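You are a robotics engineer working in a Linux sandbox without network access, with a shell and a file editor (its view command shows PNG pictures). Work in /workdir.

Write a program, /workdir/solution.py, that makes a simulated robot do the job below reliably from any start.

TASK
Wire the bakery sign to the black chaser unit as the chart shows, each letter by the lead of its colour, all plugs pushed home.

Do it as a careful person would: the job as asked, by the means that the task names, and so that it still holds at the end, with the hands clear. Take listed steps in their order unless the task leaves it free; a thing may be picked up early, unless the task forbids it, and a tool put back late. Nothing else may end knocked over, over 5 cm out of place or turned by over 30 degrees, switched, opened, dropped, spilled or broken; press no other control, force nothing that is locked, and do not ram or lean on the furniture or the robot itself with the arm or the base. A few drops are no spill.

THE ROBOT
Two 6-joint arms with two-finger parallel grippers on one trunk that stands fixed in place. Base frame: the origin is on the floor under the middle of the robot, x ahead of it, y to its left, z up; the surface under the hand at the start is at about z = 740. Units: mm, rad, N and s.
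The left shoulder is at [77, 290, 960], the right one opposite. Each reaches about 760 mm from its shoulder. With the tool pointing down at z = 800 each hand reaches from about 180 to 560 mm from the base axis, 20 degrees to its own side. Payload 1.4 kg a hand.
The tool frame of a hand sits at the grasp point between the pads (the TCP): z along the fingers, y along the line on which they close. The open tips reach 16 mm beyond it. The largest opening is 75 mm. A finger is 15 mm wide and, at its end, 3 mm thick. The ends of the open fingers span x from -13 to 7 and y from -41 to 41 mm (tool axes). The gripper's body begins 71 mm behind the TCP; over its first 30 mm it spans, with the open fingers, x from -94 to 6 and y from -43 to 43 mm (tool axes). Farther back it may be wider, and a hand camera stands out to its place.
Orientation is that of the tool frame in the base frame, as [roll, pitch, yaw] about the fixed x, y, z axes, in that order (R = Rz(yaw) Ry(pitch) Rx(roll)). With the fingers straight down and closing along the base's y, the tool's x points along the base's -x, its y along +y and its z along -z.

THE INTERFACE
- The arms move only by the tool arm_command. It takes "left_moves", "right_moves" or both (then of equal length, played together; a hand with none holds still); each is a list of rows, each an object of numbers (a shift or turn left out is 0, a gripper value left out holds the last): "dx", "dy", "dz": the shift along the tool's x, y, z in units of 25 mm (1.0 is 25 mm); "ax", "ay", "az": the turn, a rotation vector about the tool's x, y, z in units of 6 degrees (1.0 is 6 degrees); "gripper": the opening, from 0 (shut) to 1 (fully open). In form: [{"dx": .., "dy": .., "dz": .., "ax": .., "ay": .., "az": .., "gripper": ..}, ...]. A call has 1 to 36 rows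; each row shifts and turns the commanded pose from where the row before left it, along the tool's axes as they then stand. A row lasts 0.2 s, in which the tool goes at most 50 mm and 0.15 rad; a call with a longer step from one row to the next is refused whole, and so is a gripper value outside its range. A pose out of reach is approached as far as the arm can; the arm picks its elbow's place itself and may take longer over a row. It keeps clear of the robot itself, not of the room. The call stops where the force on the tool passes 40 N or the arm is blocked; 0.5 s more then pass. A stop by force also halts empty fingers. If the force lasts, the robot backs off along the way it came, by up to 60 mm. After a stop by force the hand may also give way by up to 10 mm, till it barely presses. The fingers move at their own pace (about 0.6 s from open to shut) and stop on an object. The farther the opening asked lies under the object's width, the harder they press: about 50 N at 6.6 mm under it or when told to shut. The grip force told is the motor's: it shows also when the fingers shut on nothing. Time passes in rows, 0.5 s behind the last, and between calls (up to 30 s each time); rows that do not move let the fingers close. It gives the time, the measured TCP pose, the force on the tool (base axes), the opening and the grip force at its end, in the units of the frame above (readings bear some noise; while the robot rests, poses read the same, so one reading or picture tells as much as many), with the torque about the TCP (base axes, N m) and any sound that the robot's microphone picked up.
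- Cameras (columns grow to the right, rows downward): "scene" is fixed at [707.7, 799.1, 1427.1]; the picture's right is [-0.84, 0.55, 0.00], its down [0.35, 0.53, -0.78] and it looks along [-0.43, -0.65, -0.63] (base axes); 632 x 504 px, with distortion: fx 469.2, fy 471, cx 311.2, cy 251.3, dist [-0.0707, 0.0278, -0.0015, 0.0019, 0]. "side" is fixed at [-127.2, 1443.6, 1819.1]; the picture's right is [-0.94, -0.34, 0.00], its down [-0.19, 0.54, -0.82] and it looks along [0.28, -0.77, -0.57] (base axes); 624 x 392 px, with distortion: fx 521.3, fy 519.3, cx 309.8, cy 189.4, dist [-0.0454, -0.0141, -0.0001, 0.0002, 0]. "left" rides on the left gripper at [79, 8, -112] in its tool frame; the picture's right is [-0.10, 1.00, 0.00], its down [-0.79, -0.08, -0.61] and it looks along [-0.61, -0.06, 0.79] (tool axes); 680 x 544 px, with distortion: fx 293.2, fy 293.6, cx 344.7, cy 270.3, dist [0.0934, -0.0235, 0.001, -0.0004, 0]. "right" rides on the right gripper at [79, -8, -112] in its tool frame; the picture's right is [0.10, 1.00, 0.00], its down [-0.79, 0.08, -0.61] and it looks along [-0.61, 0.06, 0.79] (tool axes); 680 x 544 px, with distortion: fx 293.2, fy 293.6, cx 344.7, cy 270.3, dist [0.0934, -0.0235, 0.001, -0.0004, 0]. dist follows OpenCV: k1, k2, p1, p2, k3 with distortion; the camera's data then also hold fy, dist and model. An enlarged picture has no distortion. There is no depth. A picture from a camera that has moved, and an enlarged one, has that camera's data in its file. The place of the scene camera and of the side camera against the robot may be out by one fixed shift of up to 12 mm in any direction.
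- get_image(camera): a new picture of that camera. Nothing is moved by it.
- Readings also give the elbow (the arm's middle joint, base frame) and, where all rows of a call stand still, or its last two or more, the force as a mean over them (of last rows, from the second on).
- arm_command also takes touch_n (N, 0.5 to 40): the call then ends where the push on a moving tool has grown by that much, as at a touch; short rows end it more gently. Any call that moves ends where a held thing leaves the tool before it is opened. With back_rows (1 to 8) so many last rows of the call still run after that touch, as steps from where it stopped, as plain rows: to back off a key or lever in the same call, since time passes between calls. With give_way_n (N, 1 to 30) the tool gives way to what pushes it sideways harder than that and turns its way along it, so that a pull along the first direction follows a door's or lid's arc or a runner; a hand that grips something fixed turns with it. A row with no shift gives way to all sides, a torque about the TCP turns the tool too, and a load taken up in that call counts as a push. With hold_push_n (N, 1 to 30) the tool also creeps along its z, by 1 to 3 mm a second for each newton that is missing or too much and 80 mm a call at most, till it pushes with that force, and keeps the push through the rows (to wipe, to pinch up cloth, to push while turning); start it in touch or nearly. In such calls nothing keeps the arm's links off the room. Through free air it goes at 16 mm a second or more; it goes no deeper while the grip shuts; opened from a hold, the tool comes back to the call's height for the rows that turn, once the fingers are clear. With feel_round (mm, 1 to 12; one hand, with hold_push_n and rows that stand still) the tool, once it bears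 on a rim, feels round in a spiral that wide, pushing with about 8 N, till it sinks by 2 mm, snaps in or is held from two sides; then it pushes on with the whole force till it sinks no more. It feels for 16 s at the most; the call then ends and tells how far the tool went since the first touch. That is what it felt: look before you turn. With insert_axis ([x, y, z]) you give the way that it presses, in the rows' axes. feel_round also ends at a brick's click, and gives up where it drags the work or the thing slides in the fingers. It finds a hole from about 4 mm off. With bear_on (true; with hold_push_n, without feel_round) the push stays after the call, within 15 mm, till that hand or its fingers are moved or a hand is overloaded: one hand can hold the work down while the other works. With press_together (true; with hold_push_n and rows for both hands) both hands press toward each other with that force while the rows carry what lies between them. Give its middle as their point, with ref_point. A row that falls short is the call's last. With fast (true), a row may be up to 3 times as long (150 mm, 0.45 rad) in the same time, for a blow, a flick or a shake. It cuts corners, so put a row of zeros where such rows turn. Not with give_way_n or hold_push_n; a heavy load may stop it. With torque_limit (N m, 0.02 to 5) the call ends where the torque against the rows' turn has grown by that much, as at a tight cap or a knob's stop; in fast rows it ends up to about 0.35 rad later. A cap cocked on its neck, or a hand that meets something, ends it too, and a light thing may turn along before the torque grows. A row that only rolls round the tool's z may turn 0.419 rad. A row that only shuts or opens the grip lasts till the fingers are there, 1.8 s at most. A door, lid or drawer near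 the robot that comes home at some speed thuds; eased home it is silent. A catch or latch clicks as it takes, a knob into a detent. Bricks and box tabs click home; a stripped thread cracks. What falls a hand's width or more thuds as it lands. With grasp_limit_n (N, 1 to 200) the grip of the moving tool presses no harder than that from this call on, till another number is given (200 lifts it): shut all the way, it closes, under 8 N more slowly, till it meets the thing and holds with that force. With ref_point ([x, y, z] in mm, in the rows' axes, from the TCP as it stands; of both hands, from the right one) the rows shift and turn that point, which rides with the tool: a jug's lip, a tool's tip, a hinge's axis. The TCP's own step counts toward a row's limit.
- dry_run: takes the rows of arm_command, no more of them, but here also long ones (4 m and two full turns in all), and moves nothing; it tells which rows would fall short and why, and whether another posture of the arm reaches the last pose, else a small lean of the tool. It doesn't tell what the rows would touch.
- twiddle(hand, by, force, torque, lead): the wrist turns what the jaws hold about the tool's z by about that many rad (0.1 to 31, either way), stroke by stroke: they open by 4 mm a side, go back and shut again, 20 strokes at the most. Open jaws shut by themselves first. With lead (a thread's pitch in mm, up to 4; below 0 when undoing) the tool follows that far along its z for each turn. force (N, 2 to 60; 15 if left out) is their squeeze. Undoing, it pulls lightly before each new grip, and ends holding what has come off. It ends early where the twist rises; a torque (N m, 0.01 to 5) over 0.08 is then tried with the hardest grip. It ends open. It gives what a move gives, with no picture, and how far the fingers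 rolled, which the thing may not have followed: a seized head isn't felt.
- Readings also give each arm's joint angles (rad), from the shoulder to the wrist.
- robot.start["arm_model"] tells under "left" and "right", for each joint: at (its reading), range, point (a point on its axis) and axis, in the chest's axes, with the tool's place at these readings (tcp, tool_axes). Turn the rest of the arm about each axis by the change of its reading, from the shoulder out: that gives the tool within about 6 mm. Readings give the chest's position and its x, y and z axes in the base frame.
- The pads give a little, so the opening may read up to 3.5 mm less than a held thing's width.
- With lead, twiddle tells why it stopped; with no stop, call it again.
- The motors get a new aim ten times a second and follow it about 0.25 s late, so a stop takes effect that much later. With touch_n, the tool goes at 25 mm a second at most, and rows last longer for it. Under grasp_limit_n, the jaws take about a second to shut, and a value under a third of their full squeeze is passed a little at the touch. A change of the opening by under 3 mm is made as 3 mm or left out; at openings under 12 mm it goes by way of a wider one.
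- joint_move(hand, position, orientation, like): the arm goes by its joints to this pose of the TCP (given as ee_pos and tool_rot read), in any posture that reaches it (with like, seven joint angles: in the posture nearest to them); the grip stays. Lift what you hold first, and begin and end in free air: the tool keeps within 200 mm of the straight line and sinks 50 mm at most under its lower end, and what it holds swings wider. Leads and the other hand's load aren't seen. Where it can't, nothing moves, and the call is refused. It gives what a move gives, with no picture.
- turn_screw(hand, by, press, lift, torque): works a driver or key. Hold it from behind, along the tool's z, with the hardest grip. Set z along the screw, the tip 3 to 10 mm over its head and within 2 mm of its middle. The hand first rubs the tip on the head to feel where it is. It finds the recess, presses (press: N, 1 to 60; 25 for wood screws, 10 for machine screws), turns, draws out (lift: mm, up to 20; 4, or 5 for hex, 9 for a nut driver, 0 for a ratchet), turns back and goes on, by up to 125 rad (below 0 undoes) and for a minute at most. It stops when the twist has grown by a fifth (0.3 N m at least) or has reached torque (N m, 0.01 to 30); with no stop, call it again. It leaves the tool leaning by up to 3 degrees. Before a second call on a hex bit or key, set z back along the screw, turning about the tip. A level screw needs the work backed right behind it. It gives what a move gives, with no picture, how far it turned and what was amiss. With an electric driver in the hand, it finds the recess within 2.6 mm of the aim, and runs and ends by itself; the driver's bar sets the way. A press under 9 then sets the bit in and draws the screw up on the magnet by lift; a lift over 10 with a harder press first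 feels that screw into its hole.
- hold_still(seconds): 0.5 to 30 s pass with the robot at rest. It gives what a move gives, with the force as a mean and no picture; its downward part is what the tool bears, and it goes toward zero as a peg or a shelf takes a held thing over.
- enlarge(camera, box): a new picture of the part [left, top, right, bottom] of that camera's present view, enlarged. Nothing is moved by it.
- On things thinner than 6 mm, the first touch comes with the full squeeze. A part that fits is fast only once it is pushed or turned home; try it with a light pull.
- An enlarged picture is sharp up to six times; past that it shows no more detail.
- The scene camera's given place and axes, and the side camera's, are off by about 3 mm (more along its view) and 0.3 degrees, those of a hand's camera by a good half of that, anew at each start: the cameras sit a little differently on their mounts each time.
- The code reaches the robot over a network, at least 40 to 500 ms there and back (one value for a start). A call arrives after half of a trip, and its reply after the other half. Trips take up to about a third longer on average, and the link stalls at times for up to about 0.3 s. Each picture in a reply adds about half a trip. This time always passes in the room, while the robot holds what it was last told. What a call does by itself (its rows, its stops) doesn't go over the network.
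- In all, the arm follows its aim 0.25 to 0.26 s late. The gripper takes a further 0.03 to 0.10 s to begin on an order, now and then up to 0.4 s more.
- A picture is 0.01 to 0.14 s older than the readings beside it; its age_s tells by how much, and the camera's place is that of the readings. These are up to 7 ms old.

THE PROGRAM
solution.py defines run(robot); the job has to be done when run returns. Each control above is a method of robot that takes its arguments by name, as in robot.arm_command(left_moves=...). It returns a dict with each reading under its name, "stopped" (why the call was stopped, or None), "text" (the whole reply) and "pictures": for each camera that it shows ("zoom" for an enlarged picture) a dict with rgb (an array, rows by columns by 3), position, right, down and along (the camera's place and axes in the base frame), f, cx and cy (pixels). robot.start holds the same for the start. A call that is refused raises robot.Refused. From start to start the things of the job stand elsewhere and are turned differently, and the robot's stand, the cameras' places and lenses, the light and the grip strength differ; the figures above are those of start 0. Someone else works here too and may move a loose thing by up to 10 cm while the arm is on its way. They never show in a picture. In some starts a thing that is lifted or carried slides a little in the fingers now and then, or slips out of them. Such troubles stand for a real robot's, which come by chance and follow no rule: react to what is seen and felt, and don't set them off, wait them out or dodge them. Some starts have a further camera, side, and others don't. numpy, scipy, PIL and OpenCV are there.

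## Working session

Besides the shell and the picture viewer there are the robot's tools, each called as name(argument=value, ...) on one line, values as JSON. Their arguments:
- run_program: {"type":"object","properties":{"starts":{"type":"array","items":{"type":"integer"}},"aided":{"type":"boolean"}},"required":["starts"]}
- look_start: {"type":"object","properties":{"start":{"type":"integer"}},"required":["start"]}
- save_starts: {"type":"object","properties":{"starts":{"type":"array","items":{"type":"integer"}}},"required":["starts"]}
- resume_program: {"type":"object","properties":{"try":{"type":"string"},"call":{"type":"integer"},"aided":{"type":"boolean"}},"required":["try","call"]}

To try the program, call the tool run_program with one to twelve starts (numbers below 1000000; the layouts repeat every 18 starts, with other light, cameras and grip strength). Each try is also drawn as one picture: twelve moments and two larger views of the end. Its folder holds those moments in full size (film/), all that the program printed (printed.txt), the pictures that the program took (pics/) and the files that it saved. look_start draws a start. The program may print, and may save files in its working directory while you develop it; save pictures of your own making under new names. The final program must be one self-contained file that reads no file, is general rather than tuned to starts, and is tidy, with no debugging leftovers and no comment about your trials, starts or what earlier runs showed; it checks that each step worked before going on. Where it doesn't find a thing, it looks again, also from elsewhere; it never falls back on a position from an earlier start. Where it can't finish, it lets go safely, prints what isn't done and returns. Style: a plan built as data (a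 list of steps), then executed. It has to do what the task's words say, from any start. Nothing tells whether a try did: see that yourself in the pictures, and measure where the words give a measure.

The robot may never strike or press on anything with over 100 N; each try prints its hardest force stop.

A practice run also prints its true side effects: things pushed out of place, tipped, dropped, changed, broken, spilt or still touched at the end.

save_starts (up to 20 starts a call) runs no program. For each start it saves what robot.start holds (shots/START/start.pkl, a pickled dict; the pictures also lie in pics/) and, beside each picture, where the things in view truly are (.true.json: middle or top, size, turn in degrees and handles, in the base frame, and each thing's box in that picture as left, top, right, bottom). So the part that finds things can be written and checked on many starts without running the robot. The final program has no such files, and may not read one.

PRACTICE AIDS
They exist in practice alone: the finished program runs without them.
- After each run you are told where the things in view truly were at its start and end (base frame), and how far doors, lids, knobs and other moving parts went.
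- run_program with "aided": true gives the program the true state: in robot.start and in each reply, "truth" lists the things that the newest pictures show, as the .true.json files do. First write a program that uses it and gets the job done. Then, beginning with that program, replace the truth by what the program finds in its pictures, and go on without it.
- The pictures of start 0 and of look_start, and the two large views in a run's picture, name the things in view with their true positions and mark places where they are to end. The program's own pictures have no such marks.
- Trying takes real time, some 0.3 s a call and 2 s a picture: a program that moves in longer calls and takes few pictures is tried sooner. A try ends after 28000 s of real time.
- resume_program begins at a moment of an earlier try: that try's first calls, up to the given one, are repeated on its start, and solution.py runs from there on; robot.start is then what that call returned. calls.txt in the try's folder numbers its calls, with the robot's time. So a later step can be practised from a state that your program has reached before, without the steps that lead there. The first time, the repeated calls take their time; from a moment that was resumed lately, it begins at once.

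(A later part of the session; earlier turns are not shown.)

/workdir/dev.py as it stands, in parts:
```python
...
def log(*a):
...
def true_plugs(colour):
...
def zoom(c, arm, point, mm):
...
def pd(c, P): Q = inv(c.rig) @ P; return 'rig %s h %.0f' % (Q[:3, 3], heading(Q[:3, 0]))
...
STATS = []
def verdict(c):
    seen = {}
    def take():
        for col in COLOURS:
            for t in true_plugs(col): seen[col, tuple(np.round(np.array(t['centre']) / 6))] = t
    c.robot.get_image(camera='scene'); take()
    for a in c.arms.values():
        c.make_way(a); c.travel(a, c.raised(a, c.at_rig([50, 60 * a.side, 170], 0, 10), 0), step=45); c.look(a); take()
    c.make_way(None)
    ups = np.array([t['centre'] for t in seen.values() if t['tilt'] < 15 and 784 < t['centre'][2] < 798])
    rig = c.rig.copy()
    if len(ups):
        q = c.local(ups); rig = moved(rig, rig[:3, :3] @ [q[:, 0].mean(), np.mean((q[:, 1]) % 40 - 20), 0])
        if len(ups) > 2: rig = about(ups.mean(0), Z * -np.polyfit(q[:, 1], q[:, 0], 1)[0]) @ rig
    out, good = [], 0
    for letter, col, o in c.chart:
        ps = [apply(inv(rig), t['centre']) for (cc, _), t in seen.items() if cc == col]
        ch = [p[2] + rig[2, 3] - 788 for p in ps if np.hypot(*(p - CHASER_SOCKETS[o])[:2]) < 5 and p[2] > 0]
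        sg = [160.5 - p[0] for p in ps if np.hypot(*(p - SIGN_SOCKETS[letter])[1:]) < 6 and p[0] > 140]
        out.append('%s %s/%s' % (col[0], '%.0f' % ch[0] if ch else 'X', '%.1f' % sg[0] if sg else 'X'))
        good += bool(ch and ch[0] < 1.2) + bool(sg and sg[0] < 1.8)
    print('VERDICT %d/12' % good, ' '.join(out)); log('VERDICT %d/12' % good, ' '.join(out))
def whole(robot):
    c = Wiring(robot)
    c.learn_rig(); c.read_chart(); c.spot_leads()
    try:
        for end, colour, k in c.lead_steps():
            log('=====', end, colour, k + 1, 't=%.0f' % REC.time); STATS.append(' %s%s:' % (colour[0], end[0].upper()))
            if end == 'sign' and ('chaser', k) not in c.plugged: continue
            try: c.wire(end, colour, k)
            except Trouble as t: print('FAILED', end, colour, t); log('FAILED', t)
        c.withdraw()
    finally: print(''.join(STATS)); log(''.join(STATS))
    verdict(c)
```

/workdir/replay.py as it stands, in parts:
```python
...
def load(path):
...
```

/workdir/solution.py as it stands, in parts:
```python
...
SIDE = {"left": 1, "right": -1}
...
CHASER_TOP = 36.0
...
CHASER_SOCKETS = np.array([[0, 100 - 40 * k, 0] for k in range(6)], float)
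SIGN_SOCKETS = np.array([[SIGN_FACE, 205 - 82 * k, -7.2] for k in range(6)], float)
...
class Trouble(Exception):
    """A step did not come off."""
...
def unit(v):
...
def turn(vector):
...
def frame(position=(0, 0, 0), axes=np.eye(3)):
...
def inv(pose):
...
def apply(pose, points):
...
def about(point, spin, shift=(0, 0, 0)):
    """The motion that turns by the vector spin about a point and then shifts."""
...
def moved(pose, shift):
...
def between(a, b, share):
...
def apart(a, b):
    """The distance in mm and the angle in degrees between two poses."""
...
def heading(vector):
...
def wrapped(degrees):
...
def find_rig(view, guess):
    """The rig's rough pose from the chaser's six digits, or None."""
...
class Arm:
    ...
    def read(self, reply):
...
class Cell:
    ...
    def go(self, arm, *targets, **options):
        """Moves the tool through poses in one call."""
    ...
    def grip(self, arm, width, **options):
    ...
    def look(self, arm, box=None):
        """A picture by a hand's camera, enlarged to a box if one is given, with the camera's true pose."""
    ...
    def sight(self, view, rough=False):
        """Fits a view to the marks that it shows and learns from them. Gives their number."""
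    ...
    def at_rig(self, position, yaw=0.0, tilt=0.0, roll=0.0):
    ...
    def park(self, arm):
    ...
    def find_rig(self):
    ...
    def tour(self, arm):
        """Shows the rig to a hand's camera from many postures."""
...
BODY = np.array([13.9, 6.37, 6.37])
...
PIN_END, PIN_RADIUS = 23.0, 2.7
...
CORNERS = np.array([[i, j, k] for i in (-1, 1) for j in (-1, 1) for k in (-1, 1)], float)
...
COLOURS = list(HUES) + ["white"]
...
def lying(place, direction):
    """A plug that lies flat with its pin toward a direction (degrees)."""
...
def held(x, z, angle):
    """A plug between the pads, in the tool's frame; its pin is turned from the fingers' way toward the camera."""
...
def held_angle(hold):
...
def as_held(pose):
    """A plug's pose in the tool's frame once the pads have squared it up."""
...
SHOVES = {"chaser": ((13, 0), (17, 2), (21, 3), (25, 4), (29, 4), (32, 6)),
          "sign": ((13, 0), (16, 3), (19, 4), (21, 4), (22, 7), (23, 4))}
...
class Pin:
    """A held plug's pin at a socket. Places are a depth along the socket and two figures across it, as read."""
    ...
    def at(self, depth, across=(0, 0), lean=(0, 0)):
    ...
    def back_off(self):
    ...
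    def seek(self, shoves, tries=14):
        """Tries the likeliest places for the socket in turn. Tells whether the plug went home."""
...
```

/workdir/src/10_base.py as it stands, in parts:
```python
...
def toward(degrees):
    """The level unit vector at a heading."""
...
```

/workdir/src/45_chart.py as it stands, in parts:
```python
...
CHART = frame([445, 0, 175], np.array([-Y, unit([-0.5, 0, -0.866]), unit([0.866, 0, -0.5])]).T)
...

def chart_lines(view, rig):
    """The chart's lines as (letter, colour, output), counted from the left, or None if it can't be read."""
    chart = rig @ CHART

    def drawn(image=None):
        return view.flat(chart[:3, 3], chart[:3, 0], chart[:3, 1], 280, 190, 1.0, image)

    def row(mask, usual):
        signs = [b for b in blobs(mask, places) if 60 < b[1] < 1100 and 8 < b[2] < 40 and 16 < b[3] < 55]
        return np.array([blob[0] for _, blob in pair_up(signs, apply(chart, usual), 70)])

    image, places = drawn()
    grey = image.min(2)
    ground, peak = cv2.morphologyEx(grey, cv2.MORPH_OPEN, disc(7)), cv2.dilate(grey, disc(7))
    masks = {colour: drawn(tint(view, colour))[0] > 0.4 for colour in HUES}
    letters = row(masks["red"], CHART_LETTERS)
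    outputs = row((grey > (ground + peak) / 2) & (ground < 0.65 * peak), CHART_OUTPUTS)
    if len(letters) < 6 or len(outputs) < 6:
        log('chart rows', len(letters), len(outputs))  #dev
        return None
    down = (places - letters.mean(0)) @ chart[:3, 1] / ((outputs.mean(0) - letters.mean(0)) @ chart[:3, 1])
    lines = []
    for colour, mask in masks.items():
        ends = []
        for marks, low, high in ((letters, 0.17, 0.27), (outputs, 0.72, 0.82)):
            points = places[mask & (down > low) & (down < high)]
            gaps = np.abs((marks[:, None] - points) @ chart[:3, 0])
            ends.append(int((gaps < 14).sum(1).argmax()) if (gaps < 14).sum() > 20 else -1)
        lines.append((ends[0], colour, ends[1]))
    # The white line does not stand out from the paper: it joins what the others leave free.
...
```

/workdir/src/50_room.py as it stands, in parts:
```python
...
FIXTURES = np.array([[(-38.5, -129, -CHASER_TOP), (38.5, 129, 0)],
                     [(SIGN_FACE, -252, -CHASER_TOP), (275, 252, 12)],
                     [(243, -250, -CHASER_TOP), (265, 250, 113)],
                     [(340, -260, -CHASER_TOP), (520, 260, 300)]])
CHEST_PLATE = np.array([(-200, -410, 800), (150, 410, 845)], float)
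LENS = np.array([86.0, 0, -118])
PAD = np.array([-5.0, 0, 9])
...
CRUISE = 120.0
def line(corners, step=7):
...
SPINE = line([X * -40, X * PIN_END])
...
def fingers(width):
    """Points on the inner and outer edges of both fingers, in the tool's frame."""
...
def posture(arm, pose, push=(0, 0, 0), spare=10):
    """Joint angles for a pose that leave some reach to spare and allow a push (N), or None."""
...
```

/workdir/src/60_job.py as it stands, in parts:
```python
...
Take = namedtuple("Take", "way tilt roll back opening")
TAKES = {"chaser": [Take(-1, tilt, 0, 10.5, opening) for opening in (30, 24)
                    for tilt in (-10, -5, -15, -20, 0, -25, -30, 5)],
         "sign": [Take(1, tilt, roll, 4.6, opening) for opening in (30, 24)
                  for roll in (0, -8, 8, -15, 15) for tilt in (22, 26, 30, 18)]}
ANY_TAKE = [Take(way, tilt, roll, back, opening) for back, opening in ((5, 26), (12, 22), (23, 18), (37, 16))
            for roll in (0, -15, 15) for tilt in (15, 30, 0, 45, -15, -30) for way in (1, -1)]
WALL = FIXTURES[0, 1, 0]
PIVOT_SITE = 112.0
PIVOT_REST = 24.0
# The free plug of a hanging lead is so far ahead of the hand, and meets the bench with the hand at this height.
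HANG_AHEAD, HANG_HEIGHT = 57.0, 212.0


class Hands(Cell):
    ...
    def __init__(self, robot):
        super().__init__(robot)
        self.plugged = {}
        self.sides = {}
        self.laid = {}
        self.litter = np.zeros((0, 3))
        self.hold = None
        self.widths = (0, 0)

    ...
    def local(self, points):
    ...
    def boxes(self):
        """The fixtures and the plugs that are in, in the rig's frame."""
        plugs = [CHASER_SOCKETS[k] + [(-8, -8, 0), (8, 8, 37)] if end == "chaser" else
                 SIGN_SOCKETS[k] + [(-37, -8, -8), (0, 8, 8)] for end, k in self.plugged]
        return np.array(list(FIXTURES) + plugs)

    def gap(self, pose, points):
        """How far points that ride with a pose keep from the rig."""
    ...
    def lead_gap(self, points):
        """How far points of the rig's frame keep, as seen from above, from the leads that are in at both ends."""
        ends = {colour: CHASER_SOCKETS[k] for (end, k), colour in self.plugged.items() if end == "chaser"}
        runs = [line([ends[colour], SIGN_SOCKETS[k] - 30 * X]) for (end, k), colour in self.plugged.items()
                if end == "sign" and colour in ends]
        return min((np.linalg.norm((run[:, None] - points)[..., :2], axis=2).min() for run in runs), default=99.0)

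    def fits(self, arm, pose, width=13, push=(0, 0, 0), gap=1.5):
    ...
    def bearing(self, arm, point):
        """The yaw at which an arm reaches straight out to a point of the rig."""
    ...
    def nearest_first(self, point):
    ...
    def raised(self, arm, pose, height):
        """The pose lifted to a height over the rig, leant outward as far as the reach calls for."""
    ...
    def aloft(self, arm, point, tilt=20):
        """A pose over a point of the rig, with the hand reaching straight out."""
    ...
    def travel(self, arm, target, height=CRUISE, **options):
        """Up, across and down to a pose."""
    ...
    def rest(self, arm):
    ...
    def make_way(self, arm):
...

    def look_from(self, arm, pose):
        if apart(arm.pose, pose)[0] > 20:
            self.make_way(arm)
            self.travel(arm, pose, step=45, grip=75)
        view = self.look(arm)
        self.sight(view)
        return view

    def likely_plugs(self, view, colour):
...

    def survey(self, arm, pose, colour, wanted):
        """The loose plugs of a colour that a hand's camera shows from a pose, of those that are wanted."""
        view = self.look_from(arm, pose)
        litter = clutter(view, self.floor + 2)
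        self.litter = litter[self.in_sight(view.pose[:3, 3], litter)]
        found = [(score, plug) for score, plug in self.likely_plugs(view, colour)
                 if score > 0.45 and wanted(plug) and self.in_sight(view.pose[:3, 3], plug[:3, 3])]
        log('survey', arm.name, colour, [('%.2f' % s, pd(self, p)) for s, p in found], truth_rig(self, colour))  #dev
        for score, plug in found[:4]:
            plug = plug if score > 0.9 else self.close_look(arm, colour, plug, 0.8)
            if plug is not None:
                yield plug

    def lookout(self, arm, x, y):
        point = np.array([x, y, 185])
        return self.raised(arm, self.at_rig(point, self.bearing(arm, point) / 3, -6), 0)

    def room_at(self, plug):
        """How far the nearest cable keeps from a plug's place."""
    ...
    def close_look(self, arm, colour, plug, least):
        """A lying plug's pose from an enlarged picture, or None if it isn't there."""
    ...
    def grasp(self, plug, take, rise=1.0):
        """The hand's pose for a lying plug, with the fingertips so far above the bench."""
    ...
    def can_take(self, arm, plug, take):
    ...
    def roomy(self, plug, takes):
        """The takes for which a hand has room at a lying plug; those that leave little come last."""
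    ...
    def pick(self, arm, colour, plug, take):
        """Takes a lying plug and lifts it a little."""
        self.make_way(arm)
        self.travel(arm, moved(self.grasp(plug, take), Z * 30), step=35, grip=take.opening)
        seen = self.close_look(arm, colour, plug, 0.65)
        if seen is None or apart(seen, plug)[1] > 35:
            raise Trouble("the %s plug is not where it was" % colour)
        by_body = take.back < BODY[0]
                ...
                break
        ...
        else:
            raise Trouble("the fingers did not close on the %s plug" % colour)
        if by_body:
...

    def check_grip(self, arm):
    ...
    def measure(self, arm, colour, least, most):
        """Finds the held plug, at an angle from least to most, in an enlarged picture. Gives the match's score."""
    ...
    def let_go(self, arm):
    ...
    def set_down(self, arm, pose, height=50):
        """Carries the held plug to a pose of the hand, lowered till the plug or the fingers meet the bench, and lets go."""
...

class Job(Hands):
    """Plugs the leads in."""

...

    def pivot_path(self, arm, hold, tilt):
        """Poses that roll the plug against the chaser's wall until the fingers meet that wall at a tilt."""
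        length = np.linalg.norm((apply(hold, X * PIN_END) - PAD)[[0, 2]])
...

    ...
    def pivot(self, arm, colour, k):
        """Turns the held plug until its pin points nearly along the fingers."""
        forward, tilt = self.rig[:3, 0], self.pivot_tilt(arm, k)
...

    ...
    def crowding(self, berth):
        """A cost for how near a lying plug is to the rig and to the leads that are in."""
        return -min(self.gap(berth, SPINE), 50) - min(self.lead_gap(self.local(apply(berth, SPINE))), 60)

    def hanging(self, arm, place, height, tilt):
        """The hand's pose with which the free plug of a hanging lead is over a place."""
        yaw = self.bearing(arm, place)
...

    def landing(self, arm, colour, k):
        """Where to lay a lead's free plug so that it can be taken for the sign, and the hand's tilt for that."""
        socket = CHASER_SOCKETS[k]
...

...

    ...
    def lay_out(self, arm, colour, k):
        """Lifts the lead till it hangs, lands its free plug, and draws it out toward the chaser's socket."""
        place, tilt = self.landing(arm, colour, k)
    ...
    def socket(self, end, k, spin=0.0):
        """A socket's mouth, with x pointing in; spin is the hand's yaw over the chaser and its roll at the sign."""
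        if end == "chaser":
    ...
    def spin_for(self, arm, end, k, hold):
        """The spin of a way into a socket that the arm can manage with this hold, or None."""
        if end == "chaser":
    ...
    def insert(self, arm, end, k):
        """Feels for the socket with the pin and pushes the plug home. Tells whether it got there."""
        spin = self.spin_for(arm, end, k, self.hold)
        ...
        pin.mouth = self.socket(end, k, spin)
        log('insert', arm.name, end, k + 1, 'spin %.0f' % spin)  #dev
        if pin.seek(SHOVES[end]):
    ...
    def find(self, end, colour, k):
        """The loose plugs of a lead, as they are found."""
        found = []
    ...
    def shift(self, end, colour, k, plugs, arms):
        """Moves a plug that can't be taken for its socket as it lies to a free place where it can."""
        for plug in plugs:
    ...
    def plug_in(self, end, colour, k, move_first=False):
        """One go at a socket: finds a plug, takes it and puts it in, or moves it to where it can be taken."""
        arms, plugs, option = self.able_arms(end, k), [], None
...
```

```bash
cd /workdir && python3 - <<'E'
s=open('src/60_job.py').read()
i=s.index('class Job(Hands):')
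head=s[:i].rstrip('\n')+'\n'
def sub(s, old, new):
    assert s.count(old)==1, old; return s.replace(old,new)
head=sub(head,'''WALL = FIXTURES[0, 1, 0]
PIVOT_SITE = 112.0
PIVOT_REST = 24.0
# The free plug of a hanging lead is so far ahead of the hand, and meets the bench with the hand at this height.
HANG_AHEAD, HANG_HEIGHT = 57.0, 212.0
''','')
head=sub(head,'''        self.plugged = {}
        self.sides = {}
        self.laid = {}
''','''        self.plugged = set()
''')
head=sub(head,'''        plugs = [CHASER_SOCKETS[k] + [(-8, -8, 0), (8, 8, 37)] if end == "chaser" else
                 SIGN_SOCKETS[k] + [(-37, -8, -8), (0, 8, 8)] for end, k in self.plugged]
        return np.array(list(FIXTURES) + plugs)
''','''        return np.array(list(FIXTURES) + [lead.socket(end) + PLUG_BOXES[end] for end, lead in self.plugged])
''')
head=sub(head,'''        ends = {colour: CHASER_SOCKETS[k] for (end, k), colour in self.plugged.items() if end == "chaser"}
        runs = [line([ends[colour], SIGN_SOCKETS[k] - 30 * X]) for (end, k), colour in self.plugged.items()
                if end == "sign" and colour in ends]
''','''        runs = [line([lead.socket("chaser"), lead.socket("sign") - 30 * X]) for end, lead in self.plugged if end == "sign"]
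''')
open('src/60_job.py','w').write(head)

s=open('src/45_chart.py').read()
s=sub(s,'''

def chart_lines(view, rig):
    """The chart's lines as (letter, colour, output), counted from the left, or None if it can't be read."""
''','''

class Lead(namedtuple("Lead", "letter colour output")):
    """A line of the chart: the letter and the chaser's output that it joins, both counted from the left."""

    def socket(self, end):
        return CHASER_SOCKETS[self.output] if end == "chaser" else SIGN_SOCKETS[self.letter]


def chart_leads(view, rig):
    """The leads that the chart calls for, or None if it can't be read."""
''')
s=s[:s.index('    lines = []')]+'''    leads = []
    for colour, mask in masks.items():
        ends = []
        for marks, low, high in ((letters, 0.17, 0.27), (outputs, 0.72, 0.82)):
            points = places[mask & (down > low) & (down < high)]
            near = np.abs((marks[:, None] - points) @ chart[:3, 0]) < 14
            ends.append(int(near.sum(1).argmax()) if near.sum() > 20 else None)
        leads.append(Lead(ends[0], colour, ends[1]))
    # The white line does not stand out from the paper: it joins what the others leave free.
    letters = set(range(6)) - {lead.letter for lead in leads}
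    outputs = set(range(6)) - {lead.output for lead in leads}
    if len(letters) > 1 or len(outputs) > 1:
        log('chart lines', leads)  #dev
        return None
    return sorted(leads + [Lead(letters.pop(), "white", outputs.pop())])
'''
open('src/45_chart.py','w').write(s)
s=open('src/50_room.py').read()
s=sub(s,'CHEST_PLATE =','PLUG_BOXES = {"chaser": [(-8, -8, 0), (8, 8, 37)], "sign": [(-37, -8, -8), (0, 8, 8)]}\nCHEST_PLATE =')
open('src/50_room.py','w').write(s)
E
cat > src/70_wire.py <<'E'


# ---------------------------------------------------------------- plugging a lead in

WALL = FIXTURES[0, 1, 0]
PIVOT_SITE = 112.0
PIVOT_REST = 24.0
# The free plug of a hanging lead is so far ahead of the hand, and meets the bench with the hand at this height.
HANG_AHEAD, HANG_HEIGHT = 57.0, 212.0


class Job(Hands):
    """Plugs the leads in."""

    def __init__(self, robot):
        super().__init__(robot)
        self.sides = {}
        self.laid = {}

    # ------------------------------------------------------------ turning a plug in the fingers

    def pivot_path(self, arm, lead, hold, tilt):
        """Poses that roll the plug against the chaser's wall until the fingers meet that wall at a tilt."""
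        y = lead.socket("chaser")[1] if ("sign", lead) in self.plugged else PIVOT_SITE * arm.side
        length = np.linalg.norm((apply(hold, X * PIN_END) - PAD)[[0, 2]])
        first = np.clip(held_angle(hold) - 55, tilt, 32)
        poses = []
        for share in np.linspace(0, 1, 5):
            slope = np.radians(np.interp(share, (0, 1), (min(90 - held_angle(hold) + first, 60), 78)))
            height = np.interp(share, (0, 1), (5 - CHASER_TOP, 3 - length)) + length * np.sin(slope)
            point = [WALL + 2 + length * np.cos(slope), y, height]
            poses.append(self.at_rig(point, 0, np.interp(share, (0, 1), (first, tilt))) @ frame(-PAD))
        return poses

    def pivot_tilt(self, arm, lead):
        """The least tilt at the wall after which an arm can bring a plug to its socket in the chaser, or None."""
        for tilt in (0, 5, 10, 15):
            path = self.pivot_path(arm, lead, held(5.5, 12, 80), tilt)
            holds = [held(-4, 20, tilt + PIVOT_REST + off) for off in (-4, 2)]
            if all(posture(arm, pose) is not None for pose in (path[0], moved(path[-1], 12 * self.rig[:3, 0]))) \
                    and all(self.spin_for(arm, "chaser", lead, hold) is not None for hold in holds):
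                return tilt
        return None

    def pivot(self, arm, lead):
        """Turns the held plug until its pin points nearly along the fingers."""
        forward, tilt = self.rig[:3, 0], self.pivot_tilt(arm, lead)
        x, y, _ = self.local(arm.pose[:3, 3])
        start = moved(self.pivot_path(arm, lead, self.hold, tilt)[0], 25 * forward + 15 * Z)
        self.go(arm, self.raised(arm, arm.pose, CRUISE), step=25)
        if ("sign", lead) not in self.plugged:
            self.go(arm, self.aloft(arm, np.array([min(x, 30), y, 250])), step=25)
        self.check_grip(arm)
        self.go(arm, self.raised(arm, start, 70), start, step=20)
        self.measure(arm, lead.colour, held_angle(self.hold), held_angle(self.hold))
        path = self.pivot_path(arm, lead, self.hold, tilt)
        self.go(arm, moved(path[0], 12 * forward), step=10)
        self.go(arm, moved(path[0], 2 * forward), step=5)
        for _ in range(2):
            self.grip(arm, 0, grasp_limit_n=1)
        self.go(arm, *path, step=3, swing=0.06, push=-np.outer([0.5, 1.5, 2, 2.5, 3], forward), point=PAD)
        log('pivoted', self.local(apply(arm.pose, PAD)), arm.width)  #dev
        self.grip(arm, 0, grasp_limit_n=200)
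        away = self.raised(arm, moved(path[-1], 28 * forward + 18 * Z), -99)
        self.go(arm, moved(path[-1], 12 * forward), away, step=8)
        self.hold = about(PAD, Y * np.radians(tilt + PIVOT_REST - held_angle(self.hold))) @ self.hold
        self.measure(arm, lead.colour, 0, 90)
        if held_angle(self.hold) > 52 or self.spin_for(arm, "chaser", lead, self.hold) is None:
            raise Trouble("the plug does not turn in the fingers")

    # ------------------------------------------------------------ laying out a lead's free end

    def berths(self, end, lead, directions=()):
        """Places on the bench, clear of the rig, where a lead's plug for one end may lie."""
        if end == "chaser":
            spots = [(np.array([x, y, 0]), 180) for x in range(-80, 121, 40) for y in range(-400, 401, 40)]
        else:
            spots = [(lead.socket("chaser") + reach * toward(angle), angle)
                     for reach in (125, 145, 165, 190, 215) for angle in range(-180, 180, 10)]
        for place, angle in spots:
            if ("sign", lead) in self.plugged and np.linalg.norm(place - lead.socket("sign")) > 230:
                continue
            for direction in (angle, *directions):
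                berth = self.rig @ lying(place + Z * (BODY[2] - CHASER_TOP), direction)
                if abs(wrapped(direction - angle)) < 65 and self.gap(berth, SPINE) > 22:
                    yield berth

    def crowding(self, berth):
        """A cost for how near a lying plug is to the rig and to the leads that are in."""
        return -min(self.gap(berth, SPINE), 50) - min(self.lead_gap(self.local(apply(berth, SPINE))), 60)

    def hanging(self, arm, place, height, tilt):
        """The hand's pose with which the free plug of a hanging lead is over a place."""
        yaw = self.bearing(arm, place)
        return self.at_rig(place * [1, 1, 0] - HANG_AHEAD * toward(yaw) + Z * height, yaw, tilt)

    def landing(self, arm, lead):
        """Where to lay a lead's free plug so that it can be taken for the sign, and the hand's tilt for that."""
        socket = lead.socket("chaser")
        done = {lead.colour} | {other.colour for _, other in self.plugged}
        strewn = {side for colour, side in self.sides.items() if colour not in done}

        def cost(berth):
            place = self.local(berth[:3, 3])
            reach = (place - socket) * [1, 1, 0]
            return (abs(np.linalg.norm(reach) - 190) / 4 + abs(wrapped(heading(reach) - 65 * np.sign(socket[1]))) / 8
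                    + (np.sign(place[1]) in strewn) * max(0.0, abs(place[1]) - 200) / 2
                    + self.crowding(berth) - min(self.lead_gap(line([socket + 0.3 * reach, place])), 35))

        for berth in sorted(self.berths("sign", lead), key=cost):
            place = self.local(berth[:3, 3])
            for tilt in (25, 35, 48):
                if posture(arm, self.hanging(arm, place, HANG_HEIGHT + 25, tilt)) is not None:
                    if self.option("sign", lead, berth, self.arms.values()):
                        return place, tilt
                    break
        return socket + 110 * toward(40 * np.sign(socket[1])), 48

    def lay_out(self, arm, lead):
        """Lifts the lead till it hangs, lands its free plug, and draws it out toward the chaser's socket."""
        place, tilt = self.landing(arm, lead)
        log('landing', place, tilt)  #dev
        self.laid[lead] = place
        top = self.aloft(arm, np.array([40, 150 * arm.side, 300]), tilt)
        touch = self.raised(arm, self.hanging(arm, place, HANG_HEIGHT - 4, tilt), 0)
        self.go(arm, self.raised(arm, arm.pose, CRUISE), top, step=25)
        self.go(arm, self.raised(arm, touch, 290), step=16)
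        self.check_grip(arm)
        mouth = self.mouth("chaser", lead, self.spin_for(arm, "chaser", lead, self.hold))
        over = self.raised(arm, mouth @ frame(X * -PIN_END) @ inv(self.hold), 100)
        away = self.rig[:3, :3] @ unit((lead.socket("chaser") - place) * [1, 1, 0])
        sinking = [frame(touch[:3, 3] + out * away - down * Z, between(touch, over, down / 150)[:3, :3])
                   for out, down in ((40, 40), (85, 80))]
        self.go(arm, touch, *(self.raised(arm, pose, 0) for pose in sinking), over, step=12)

    # ------------------------------------------------------------ putting a held plug into its socket

    def mouth(self, end, lead, spin=0.0):
        """A socket's mouth, with x pointing in; spin is the hand's yaw over the chaser and its roll at the sign."""
        if end == "chaser":
            return self.rig @ frame(lead.socket(end), turn(Z * np.radians(spin)) @ np.array([-Z, Y, X]).T)
        return self.rig @ frame(lead.socket(end), turn(X * np.radians(spin)))

    def spin_for(self, arm, end, lead, hold):
        """The spin of a way into a socket that the arm can manage with this hold, or None."""
        if end == "chaser":
            spins = self.bearing(arm, lead.socket(end)) + np.array([0, -15, 15, -30, 30, -45, -60]) * arm.side
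        else:
            spins = np.array([0, -12, -24, 12]) * arm.side
        for spin in spins:
            mouth = self.mouth(end, lead, spin)
            home, outside = (mouth @ frame(X * -gap) @ inv(hold) for gap in (BODY[0], PIN_END + 20))
            if self.fits(arm, home, push=mouth[:3, 0] * SHOVES[end][3][0], gap=0.5) and self.fits(arm, outside):
                return spin
        return None

    def insert(self, arm, end, lead):
        """Feels for the socket with the pin and pushes the plug home. Tells whether it got there."""
        spin = self.spin_for(arm, end, lead, self.hold)
        if spin is None:
            raise Trouble("the %s arm has no way to the socket" % arm.name)
        pin = Pin(self, arm, self.mouth(end, lead, spin))
        way = line(self.local([arm.pose[:3, 3], pin.at(-20)[:3, 3]]))
        clear = self.lead_gap(way) > 30 and way[0, 0] > 0
        self.travel(arm, pin.at(-20), height=60 if end == "chaser" else 30 if clear else 150, step=20)
        self.sight(self.look(arm))
        pin.mouth = self.mouth(end, lead, spin)
        log('insert', arm.name, end, 'spin %.0f' % spin)  #dev
        if pin.seek(SHOVES[end]):
            return True
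        pin.back_off()
        return False

    # ------------------------------------------------------------ one end of a lead

    def option(self, end, lead, plug, arms):
        """One of some arms and a way of taking a lying plug from which it can be brought to its socket, or None."""
        takes = self.roomy(plug, TAKES[end])[:12]
        for arm in (arm for arm in self.nearest_first(plug[:3, 3]) if arm in arms):
            for take in takes:
                hold = as_held(inv(self.grasp(plug, take)) @ plug)
                if self.can_take(arm, plug, take) and (end == "chaser" or self.spin_for(arm, end, lead, hold) is not None):
                    return arm, take
        return None

    def lookouts(self, end, lead):
        """Places from which to look for a lead's loose plug, the likeliest first."""
        y = lead.socket("chaser")[1]
        if end == "chaser" and ("sign", lead) not in self.plugged:
            side = self.sides.get(lead.colour, 1)
            places = [(0, 335), (40, 210), (90, 420), (-30, 0), (0, -335), (40, -210), (-70, 250), (120, 0)]
            return [(x, out * side) for x, out in places]
        first = [self.laid[lead][:2] - (25, 0)] if lead in self.laid else []
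        return first + [(x, y + np.sign(y) * out) for x, out in ((60, 60), (0, 200), (60, -110), (-70, 0), (120, 190))]

    def find(self, end, lead):
        """The loose plugs of a lead, as they are found."""
        found = []
        fixed = [lead.socket(end) for end in ("chaser", "sign") if (end, lead) in self.plugged]

        def wanted(plug):
            return all(apart(plug, other)[0] > 30 for other in found) \
                and all(np.linalg.norm(self.local(plug[:3, 3]) - socket) < 320 for socket in fixed)

        for place in self.lookouts(end, lead):
            for plug in self.survey(place, lead.colour, wanted):
                found.append(plug)
                yield plug
                if len(found) + len(fixed) == 2:
                    return

    def shift(self, end, lead, plugs, arms):
        """Moves a plug that can't be taken for its socket as it lies to a free place where it can."""
        for plug in plugs:
            takes = [(arm, take) for take in self.roomy(plug, ANY_TAKE)[:60] for arm in self.nearest_first(plug[:3, 3])]
            takes = list(islice(((arm, take) for arm, take in takes if self.can_take(arm, plug, take)), 4))

            def cost(berth):
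                distance, angle = apart(berth, plug)
                return abs(distance - 50) / 3 + angle / 3 - min(self.room_at(berth), 25) + self.crowding(berth)

            directions = heading(self.rig[:3, :3].T @ plug[:3, 0]) + np.array([0, -30, 30, -70, 70, -120, 120])
            for berth in sorted(self.berths(end, lead, directions) if takes else [], key=cost)[:200]:
                arm, take = next(((arm, take) for arm, take in takes if self.can_take(arm, berth, take)), (None, None))
                if take and self.option(end, lead, berth, arms):
                    log('shift', arm.name, take, 'to', pd(self, berth))  #dev
                    STATS.append('s')  #dev
                    self.pick(arm, lead.colour, plug, take)
                    self.set_down(arm, self.grasp(berth, take))
                    self.laid[lead] = self.local(berth[:3, 3])
                    return
        raise Trouble("the plug lies where no hand can move it")

    def put_down(self, arm, end, lead):
        """Lays a held plug at the nearest free place."""
        def cost(berth):
            return np.linalg.norm((berth - arm.pose)[:2, 3]) / 4 + self.crowding(berth)

        takes = [Take(-1, tilt, 0, 8, 30) if held_angle(self.hold) > 0 else Take(1, tilt + 35, 0, 8, 30) for tilt in (-10, 5)]
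        for berth in sorted(self.berths(end, lead), key=cost):
            for take in takes:
                if self.can_take(arm, berth, take):
                    self.set_down(arm, self.grasp(berth, take), CRUISE)
                    self.laid[lead] = self.local(berth[:3, 3])
                    return

    def plug_in(self, end, lead, move_first):
        """One go at a socket: finds a plug, takes it and puts it in, or moves it to where it can be taken."""
        arms = [arm for arm in self.arms.values() if end == "sign" or self.pivot_tilt(arm, lead) is not None]
        plugs, option = [], None
        for plug in self.find(end, lead):
            plugs.append(plug)
            option = self.option(end, lead, plug, arms)
            if option:
                break
        if not plugs:
            raise Trouble("no loose plug of this colour is to be seen")
        if option is None or move_first:
            self.shift(end, lead, plugs[-1:] if option else sorted(plugs, key=lambda plug: plug[0, 3]), arms)
            return
        arm, take = option
        log('take', arm.name, take)  #dev
        self.pick(arm, lead.colour, plugs[-1], take)
        if end == "chaser":
            self.pivot(arm, lead)
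            if ("sign", lead) not in self.plugged:
                self.lay_out(arm, lead)
        for attempt in range(3):
            angle, spread = held_angle(self.hold), 15 if end == "chaser" or attempt else 0
            self.measure(arm, lead.colour, angle - spread, angle + spread)
            if self.insert(arm, end, lead):
                self.plugged.add((end, lead))
                self.let_go(arm)
                return
            self.go(arm, moved(arm.pose, self.rig[:3, :3] @ ([60, 0, 0] if end == "chaser" else [-20, 0, 0])), step=12)
        raise Trouble("the plug does not go in")
E
python3 - <<'E'
def sub(path, old, new):
    s=open(path).read(); assert s.count(old)==1, (path, old); open(path,'w').write(s.replace(old,new))
J='/workdir/src/60_job.py'
sub(J,'''    def look_from(self, arm, pose):
        if apart(arm.pose, pose)[0] > 20:
            self.make_way(arm)
            self.travel(arm, pose, step=45, grip=75)
        view = self.look(arm)
''','''    def look_from(self, place):
        """A picture from above a place of the rig, by the nearer hand."""
        point = np.r_[place, 185]
        arm = self.nearest_first(apply(self.rig, point))[0]
        point[0] = max(point[0], arm.home[0, 3] - 20 - self.rig[0, 3])
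        pose = self.raised(arm, self.at_rig(point, self.bearing(arm, point) / 3, -6), 0)
        if apart(arm.pose, pose)[0] > 20:
            self.make_way(arm)
            self.travel(arm, pose, step=45, grip=75)
        view = self.look(arm)
''')
sub(J,'''    def survey(self, arm, pose, colour, wanted):
        """The loose plugs of a colour that a hand's camera shows from a pose, of those that are wanted."""
        view = self.look_from(arm, pose)
''','''    def survey(self, place, colour, wanted):
        """The loose plugs of a colour that are seen from above a place, of those that are wanted."""
        view = self.look_from(place)
''')
sub(J,"log('survey', arm.name,","log('survey', view.arm.name,")
sub(J,"self.close_look(arm, colour, plug, 0.8)","self.close_look(view.arm, colour, plug, 0.8)")
sub(J,'''    def lookout(self, arm, x, y):
        point = np.array([x, y, 185])
        return self.raised(arm, self.at_rig(point, self.bearing(arm, point) / 3, -6), 0)

''','')
sub(J,'raise Trouble("the %s plug is not where it was" % colour)','raise Trouble("the plug is not where it was")')
sub(J,'raise Trouble("the fingers did not close on the %s plug" % colour)','raise Trouble("the fingers did not close on the plug")')
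sub(J,'np.r_[place, 185]','np.r_[place, 185.0]')
E
cat > src/80_run.py <<'E'


# ---------------------------------------------------------------- the plan

LETTERS = "BAKERY"
Step = namedtuple("Step", "name action arguments", defaults=[()])


class Wiring(Job):
    """The steps of the job."""

    def __init__(self, robot):
        super().__init__(robot)
        self.leads = []

    def learn_rig(self):
        for arm in self.arms.values():
            self.park(arm)
        first = self.find_rig()
        for arm in sorted(self.arms.values(), key=lambda arm: arm is not first):
            self.tour(arm)
            self.park(arm)

    def read_chart(self):
        for (x, y, z), tilt in (((70, 0, 260), 72), ((110, 60, 280), 68)):
            for arm in self.nearest_first(self.rig[:3, 3]):
                self.make_way(arm)
                self.travel(arm, self.raised(arm, self.at_rig([x, y * arm.side, z], 0, tilt), 0), step=45)
                self.leads = chart_leads(self.zoom(arm, apply(self.rig @ CHART, CORNERS * (260, 160, 0))), self.rig)
                if self.leads:
                    return
        raise Trouble("the chart can't be read")

    def spot_leads(self):
        """Notes on which side each lead lies."""
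        best = dict.fromkeys(COLOURS, 0.5)
        for x, y in ((0, 335), (40, 210)):
            for side in SIDE.values():
                view = self.look_from((x, y * side))
                for colour in (colour for colour in COLOURS if best[colour] < 0.9):
                    for score, plug in self.likely_plugs(view, colour)[:1]:
                        if score > best[colour]:
                            best[colour], self.sides[colour] = score, np.sign(self.local(plug[:3, 3])[1])
            if min(best.values()) > 0.7:
                break
        log('sides', self.sides, best)  #dev

    def wiring_steps(self):
        """From the middle of the chaser outward, as plugs are turned against its wall beside the end sockets."""
        def rank(lead):
            arm = self.arms["left" if self.sides.get(lead.colour, 1) > 0 else "right"]
            socket = lead.socket("chaser")
            return abs(socket[1]), -np.linalg.norm(apply(self.rig, socket) - arm.base)

        return [Step(name % (lead.colour, label), self.wire, (end, lead)) for lead in sorted(self.leads, key=rank)
                for end, name, label in (("chaser", "plug the %s lead into output %d", lead.output + 1),
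                                         ("sign", "plug the %s lead into letter %s", LETTERS[lead.letter]))]

    def recover(self, end, lead):
        """Lays down whatever a hand still holds."""
        for arm in self.arms.values():
            if self.hold is not None and self.widths[0] < arm.width < self.widths[1]:
                self.put_down(arm, end, lead)
            if arm.width < 15:
                self.let_go(arm)

    def wire(self, end, lead):
        if end == "sign" and ("chaser", lead) not in self.plugged:
            raise Trouble("its other end is not in")
        misses = 0
        for _ in range(9):
            if (end, lead) in self.plugged:
                return
            try:
                self.plug_in(end, lead, move_first=misses == 2)
                misses = 0
            except (Trouble, self.robot.Refused) as trouble:
                print("%s lead, %s end: %s" % (lead.colour, end, trouble))
                log('TROUBLE', trouble)  #dev
                STATS.append('T')  #dev
                misses += 1
                self.recover(end, lead)
                if misses > 3:
                    break
        if (end, lead) not in self.plugged:
            raise Trouble("it did not come off in several goes")

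    def withdraw(self):
        for arm in self.arms.values():
            self.rest(arm)
E
python3 - <<'E'
s=open('/workdir/dev.py').read()
i=s.index('def verdict(c):')
s=s[:i]+'''def verdict(c):
    seen = {}
    def take():
        for col in COLOURS:
            for t in true_plugs(col): seen[col, tuple(np.round(np.array(t['centre']) / 6))] = t
    c.robot.get_image(camera='scene'); take()
    for a in c.arms.values():
        c.make_way(a)
        for place, yaw, tilt in (([30, 70, 190], 0, 0), ([30, 230, 120], -40, 10), ([90, 130, 110], 0, 0)):
            c.travel(a, c.raised(a, c.at_rig(np.multiply(place, (1, a.side, 1)), yaw * a.side, tilt), 0), height=170, step=45); v = c.look(a); take()
            c.zoom(a, apply(c.rig, [[-20, 20 * a.side, 0], [-20, 130 * a.side, 40], [174, 240 * a.side, 0], [174, 20 * a.side, 0]])); take()
    c.make_way(None)
    ups = np.array([t['centre'] for t in seen.values() if t['tilt'] < 15 and 784 < t['centre'][2] < 798])
    rig = c.rig.copy()
    if len(ups):
        q = c.local(ups); rig = moved(rig, rig[:3, :3] @ [q[:, 0].mean(), np.mean((q[:, 1]) % 40 - 20), 0])
        if len(ups) > 2: rig = about(ups.mean(0), Z * -np.polyfit(q[:, 1], q[:, 0], 1)[0]) @ rig
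    out, good = [], 0
    for letter, col, o in c.leads:
        ps = [apply(inv(rig), t['centre']) for (cc, _), t in seen.items() if cc == col]
        ch = [p[2] + rig[2, 3] - 788 for p in ps if np.hypot(*(p - CHASER_SOCKETS[o])[:2]) < 5 and p[2] > 0]
        sg = [160.5 - p[0] for p in ps if np.hypot(*(p - SIGN_SOCKETS[letter])[1:]) < 6 and p[0] > 140]
        out.append('%s %s/%s' % (col[0], '%.0f' % ch[0] if ch else 'X', '%.1f' % sg[0] if sg else 'X' if len(ps) > len(ch) else '?'))
        good += bool(ch and ch[0] < 1.2) + bool(sg and sg[0] < 1.8)
    print('VERDICT %d/12' % good, ' '.join(out)); log('VERDICT %d/12' % good, ' '.join(out))
def whole(robot):
    c = Wiring(robot)
    c.learn_rig(); c.read_chart(); c.spot_leads(); log('rig', c.rig[:3, 3])
    try:
        for step in c.wiring_steps():
            end, lead = step.arguments
            log('=====', end, lead.colour, 't=%.0f' % REC.time); STATS.append(' %s%s:' % (lead.colour[0], end[0].upper()))
            try: step.action(*step.arguments)
            except Trouble as t: print('FAILED', end, lead.colour, t); log('FAILED', t)
        c.withdraw()
    finally: print(''.join(STATS)); log(''.join(STATS))
    verdict(c)
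'''
open('/workdir/dev.py','w').write(s)
E
./build.sh ew.py && cat > a27.py <<'E'
"""landings for rig places"""
import pickle, numpy as np, replay, time
m=replay.load('solution.py'); m.REC=type('R',(),dict(calls=[],truth=None,time=0))
st=pickle.load(open('shots/0/start.pkl','rb'))
for rx,ry in ((270,-20),(275,40),(280,95),(330,-70),(335,40),(338,120),(390,30),(385,100)):
    c=m.Wiring(type('R',(),dict(start=st))()); c.rig=m.frame([rx,ry,776])
    c.leads=[m.Lead(k,col,k) for k,col in enumerate(("green", "red", "yellow", "blue", "white", "orange"))]
    c.sides=dict(green=-1,red=1,yellow=-1,blue=1,white=1,orange=-1); out=[]; t0=time.time()
    for s in c.wiring_steps():
        end,lead=s.arguments
        if end=='chaser':
            a=c.arms['left' if c.sides[lead.colour]>0 else 'right']; p,t=c.landing(a,lead)
            o=c.option('sign',lead,c.rig@m.lying(p,m.heading(p-lead.socket('chaser'))),c.arms.values())
            out.append('%s(%d,%d)t%d p%s %s'%(lead.colour[0],p[0],p[1],t,c.pivot_tilt(a,lead),o[0].name[0] if o else '-'))
        c.plugged.add((end,lead))
    print((rx,ry),' '.join(out),'%.0fs'%(time.time()-t0))
E
python3 a27.py
```

```text
(270, -20) b(95,-184)t35 p0 r y(95,184)t25 p0 l w(106,-186)t35 p0 r r(95,224)t25 p0 l g(95,264)t48 p0 l o(64,-278)t25 p0 r 2s
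(275, 40) y(95,184)t48 p0 l b(95,-184)t25 p0 r w(106,-186)t25 p0 r r(95,224)t25 p0 l g(0,290)t48 p0 l o(64,-278)t25 p0 r 2s
(280, 95) y(95,184)t48 p0 l b(95,-184)t25 p0 r w(106,-186)t25 p0 r r(95,224)t25 p0 l g(-82,242)t48 p0 l o(64,-278)t25 p0 r 2s
(330, -70) b(-122,-165)t25 p0 l y(-122,165)t25 p0 r w(-122,-205)t35 p0 l r(95,224)t25 p0 l g(95,264)t48 p0 l o(64,-278)t25 p0 r 2s
(335, 40) y(-122,165)t25 p0 r b(-122,-165)t25 p0 l w(106,-186)t35 p0 r r(95,224)t25 p0 l g(-64,278)t48 p0 l o(64,-278)t25 p0 r 1s
(338, 120) y(-126,126)t35 p0 r b(-122,-165)t25 p0 l w(106,-186)t25 p0 r r(95,224)t25 p0 l g(-145,-22)t25 p10 l o(64,-278)t25 p0 r 7s
(390, 30) y(-122,165)t25 p0 r b(-122,-165)t25 p0 l w(106,-186)t48 p0 r r(95,224)t25 p0 l g(-64,278)t48 p0 l o(64,-278)t25 p0 r 2s
(385, 100) y(-145,142)t35 p0 r b(-122,-165)t25 p0 l w(106,-186)t35 p0 r r(95,224)t25 p0 l g(-164,5)t25 p10 l o(64,-278)t25 p0 r 5s
```

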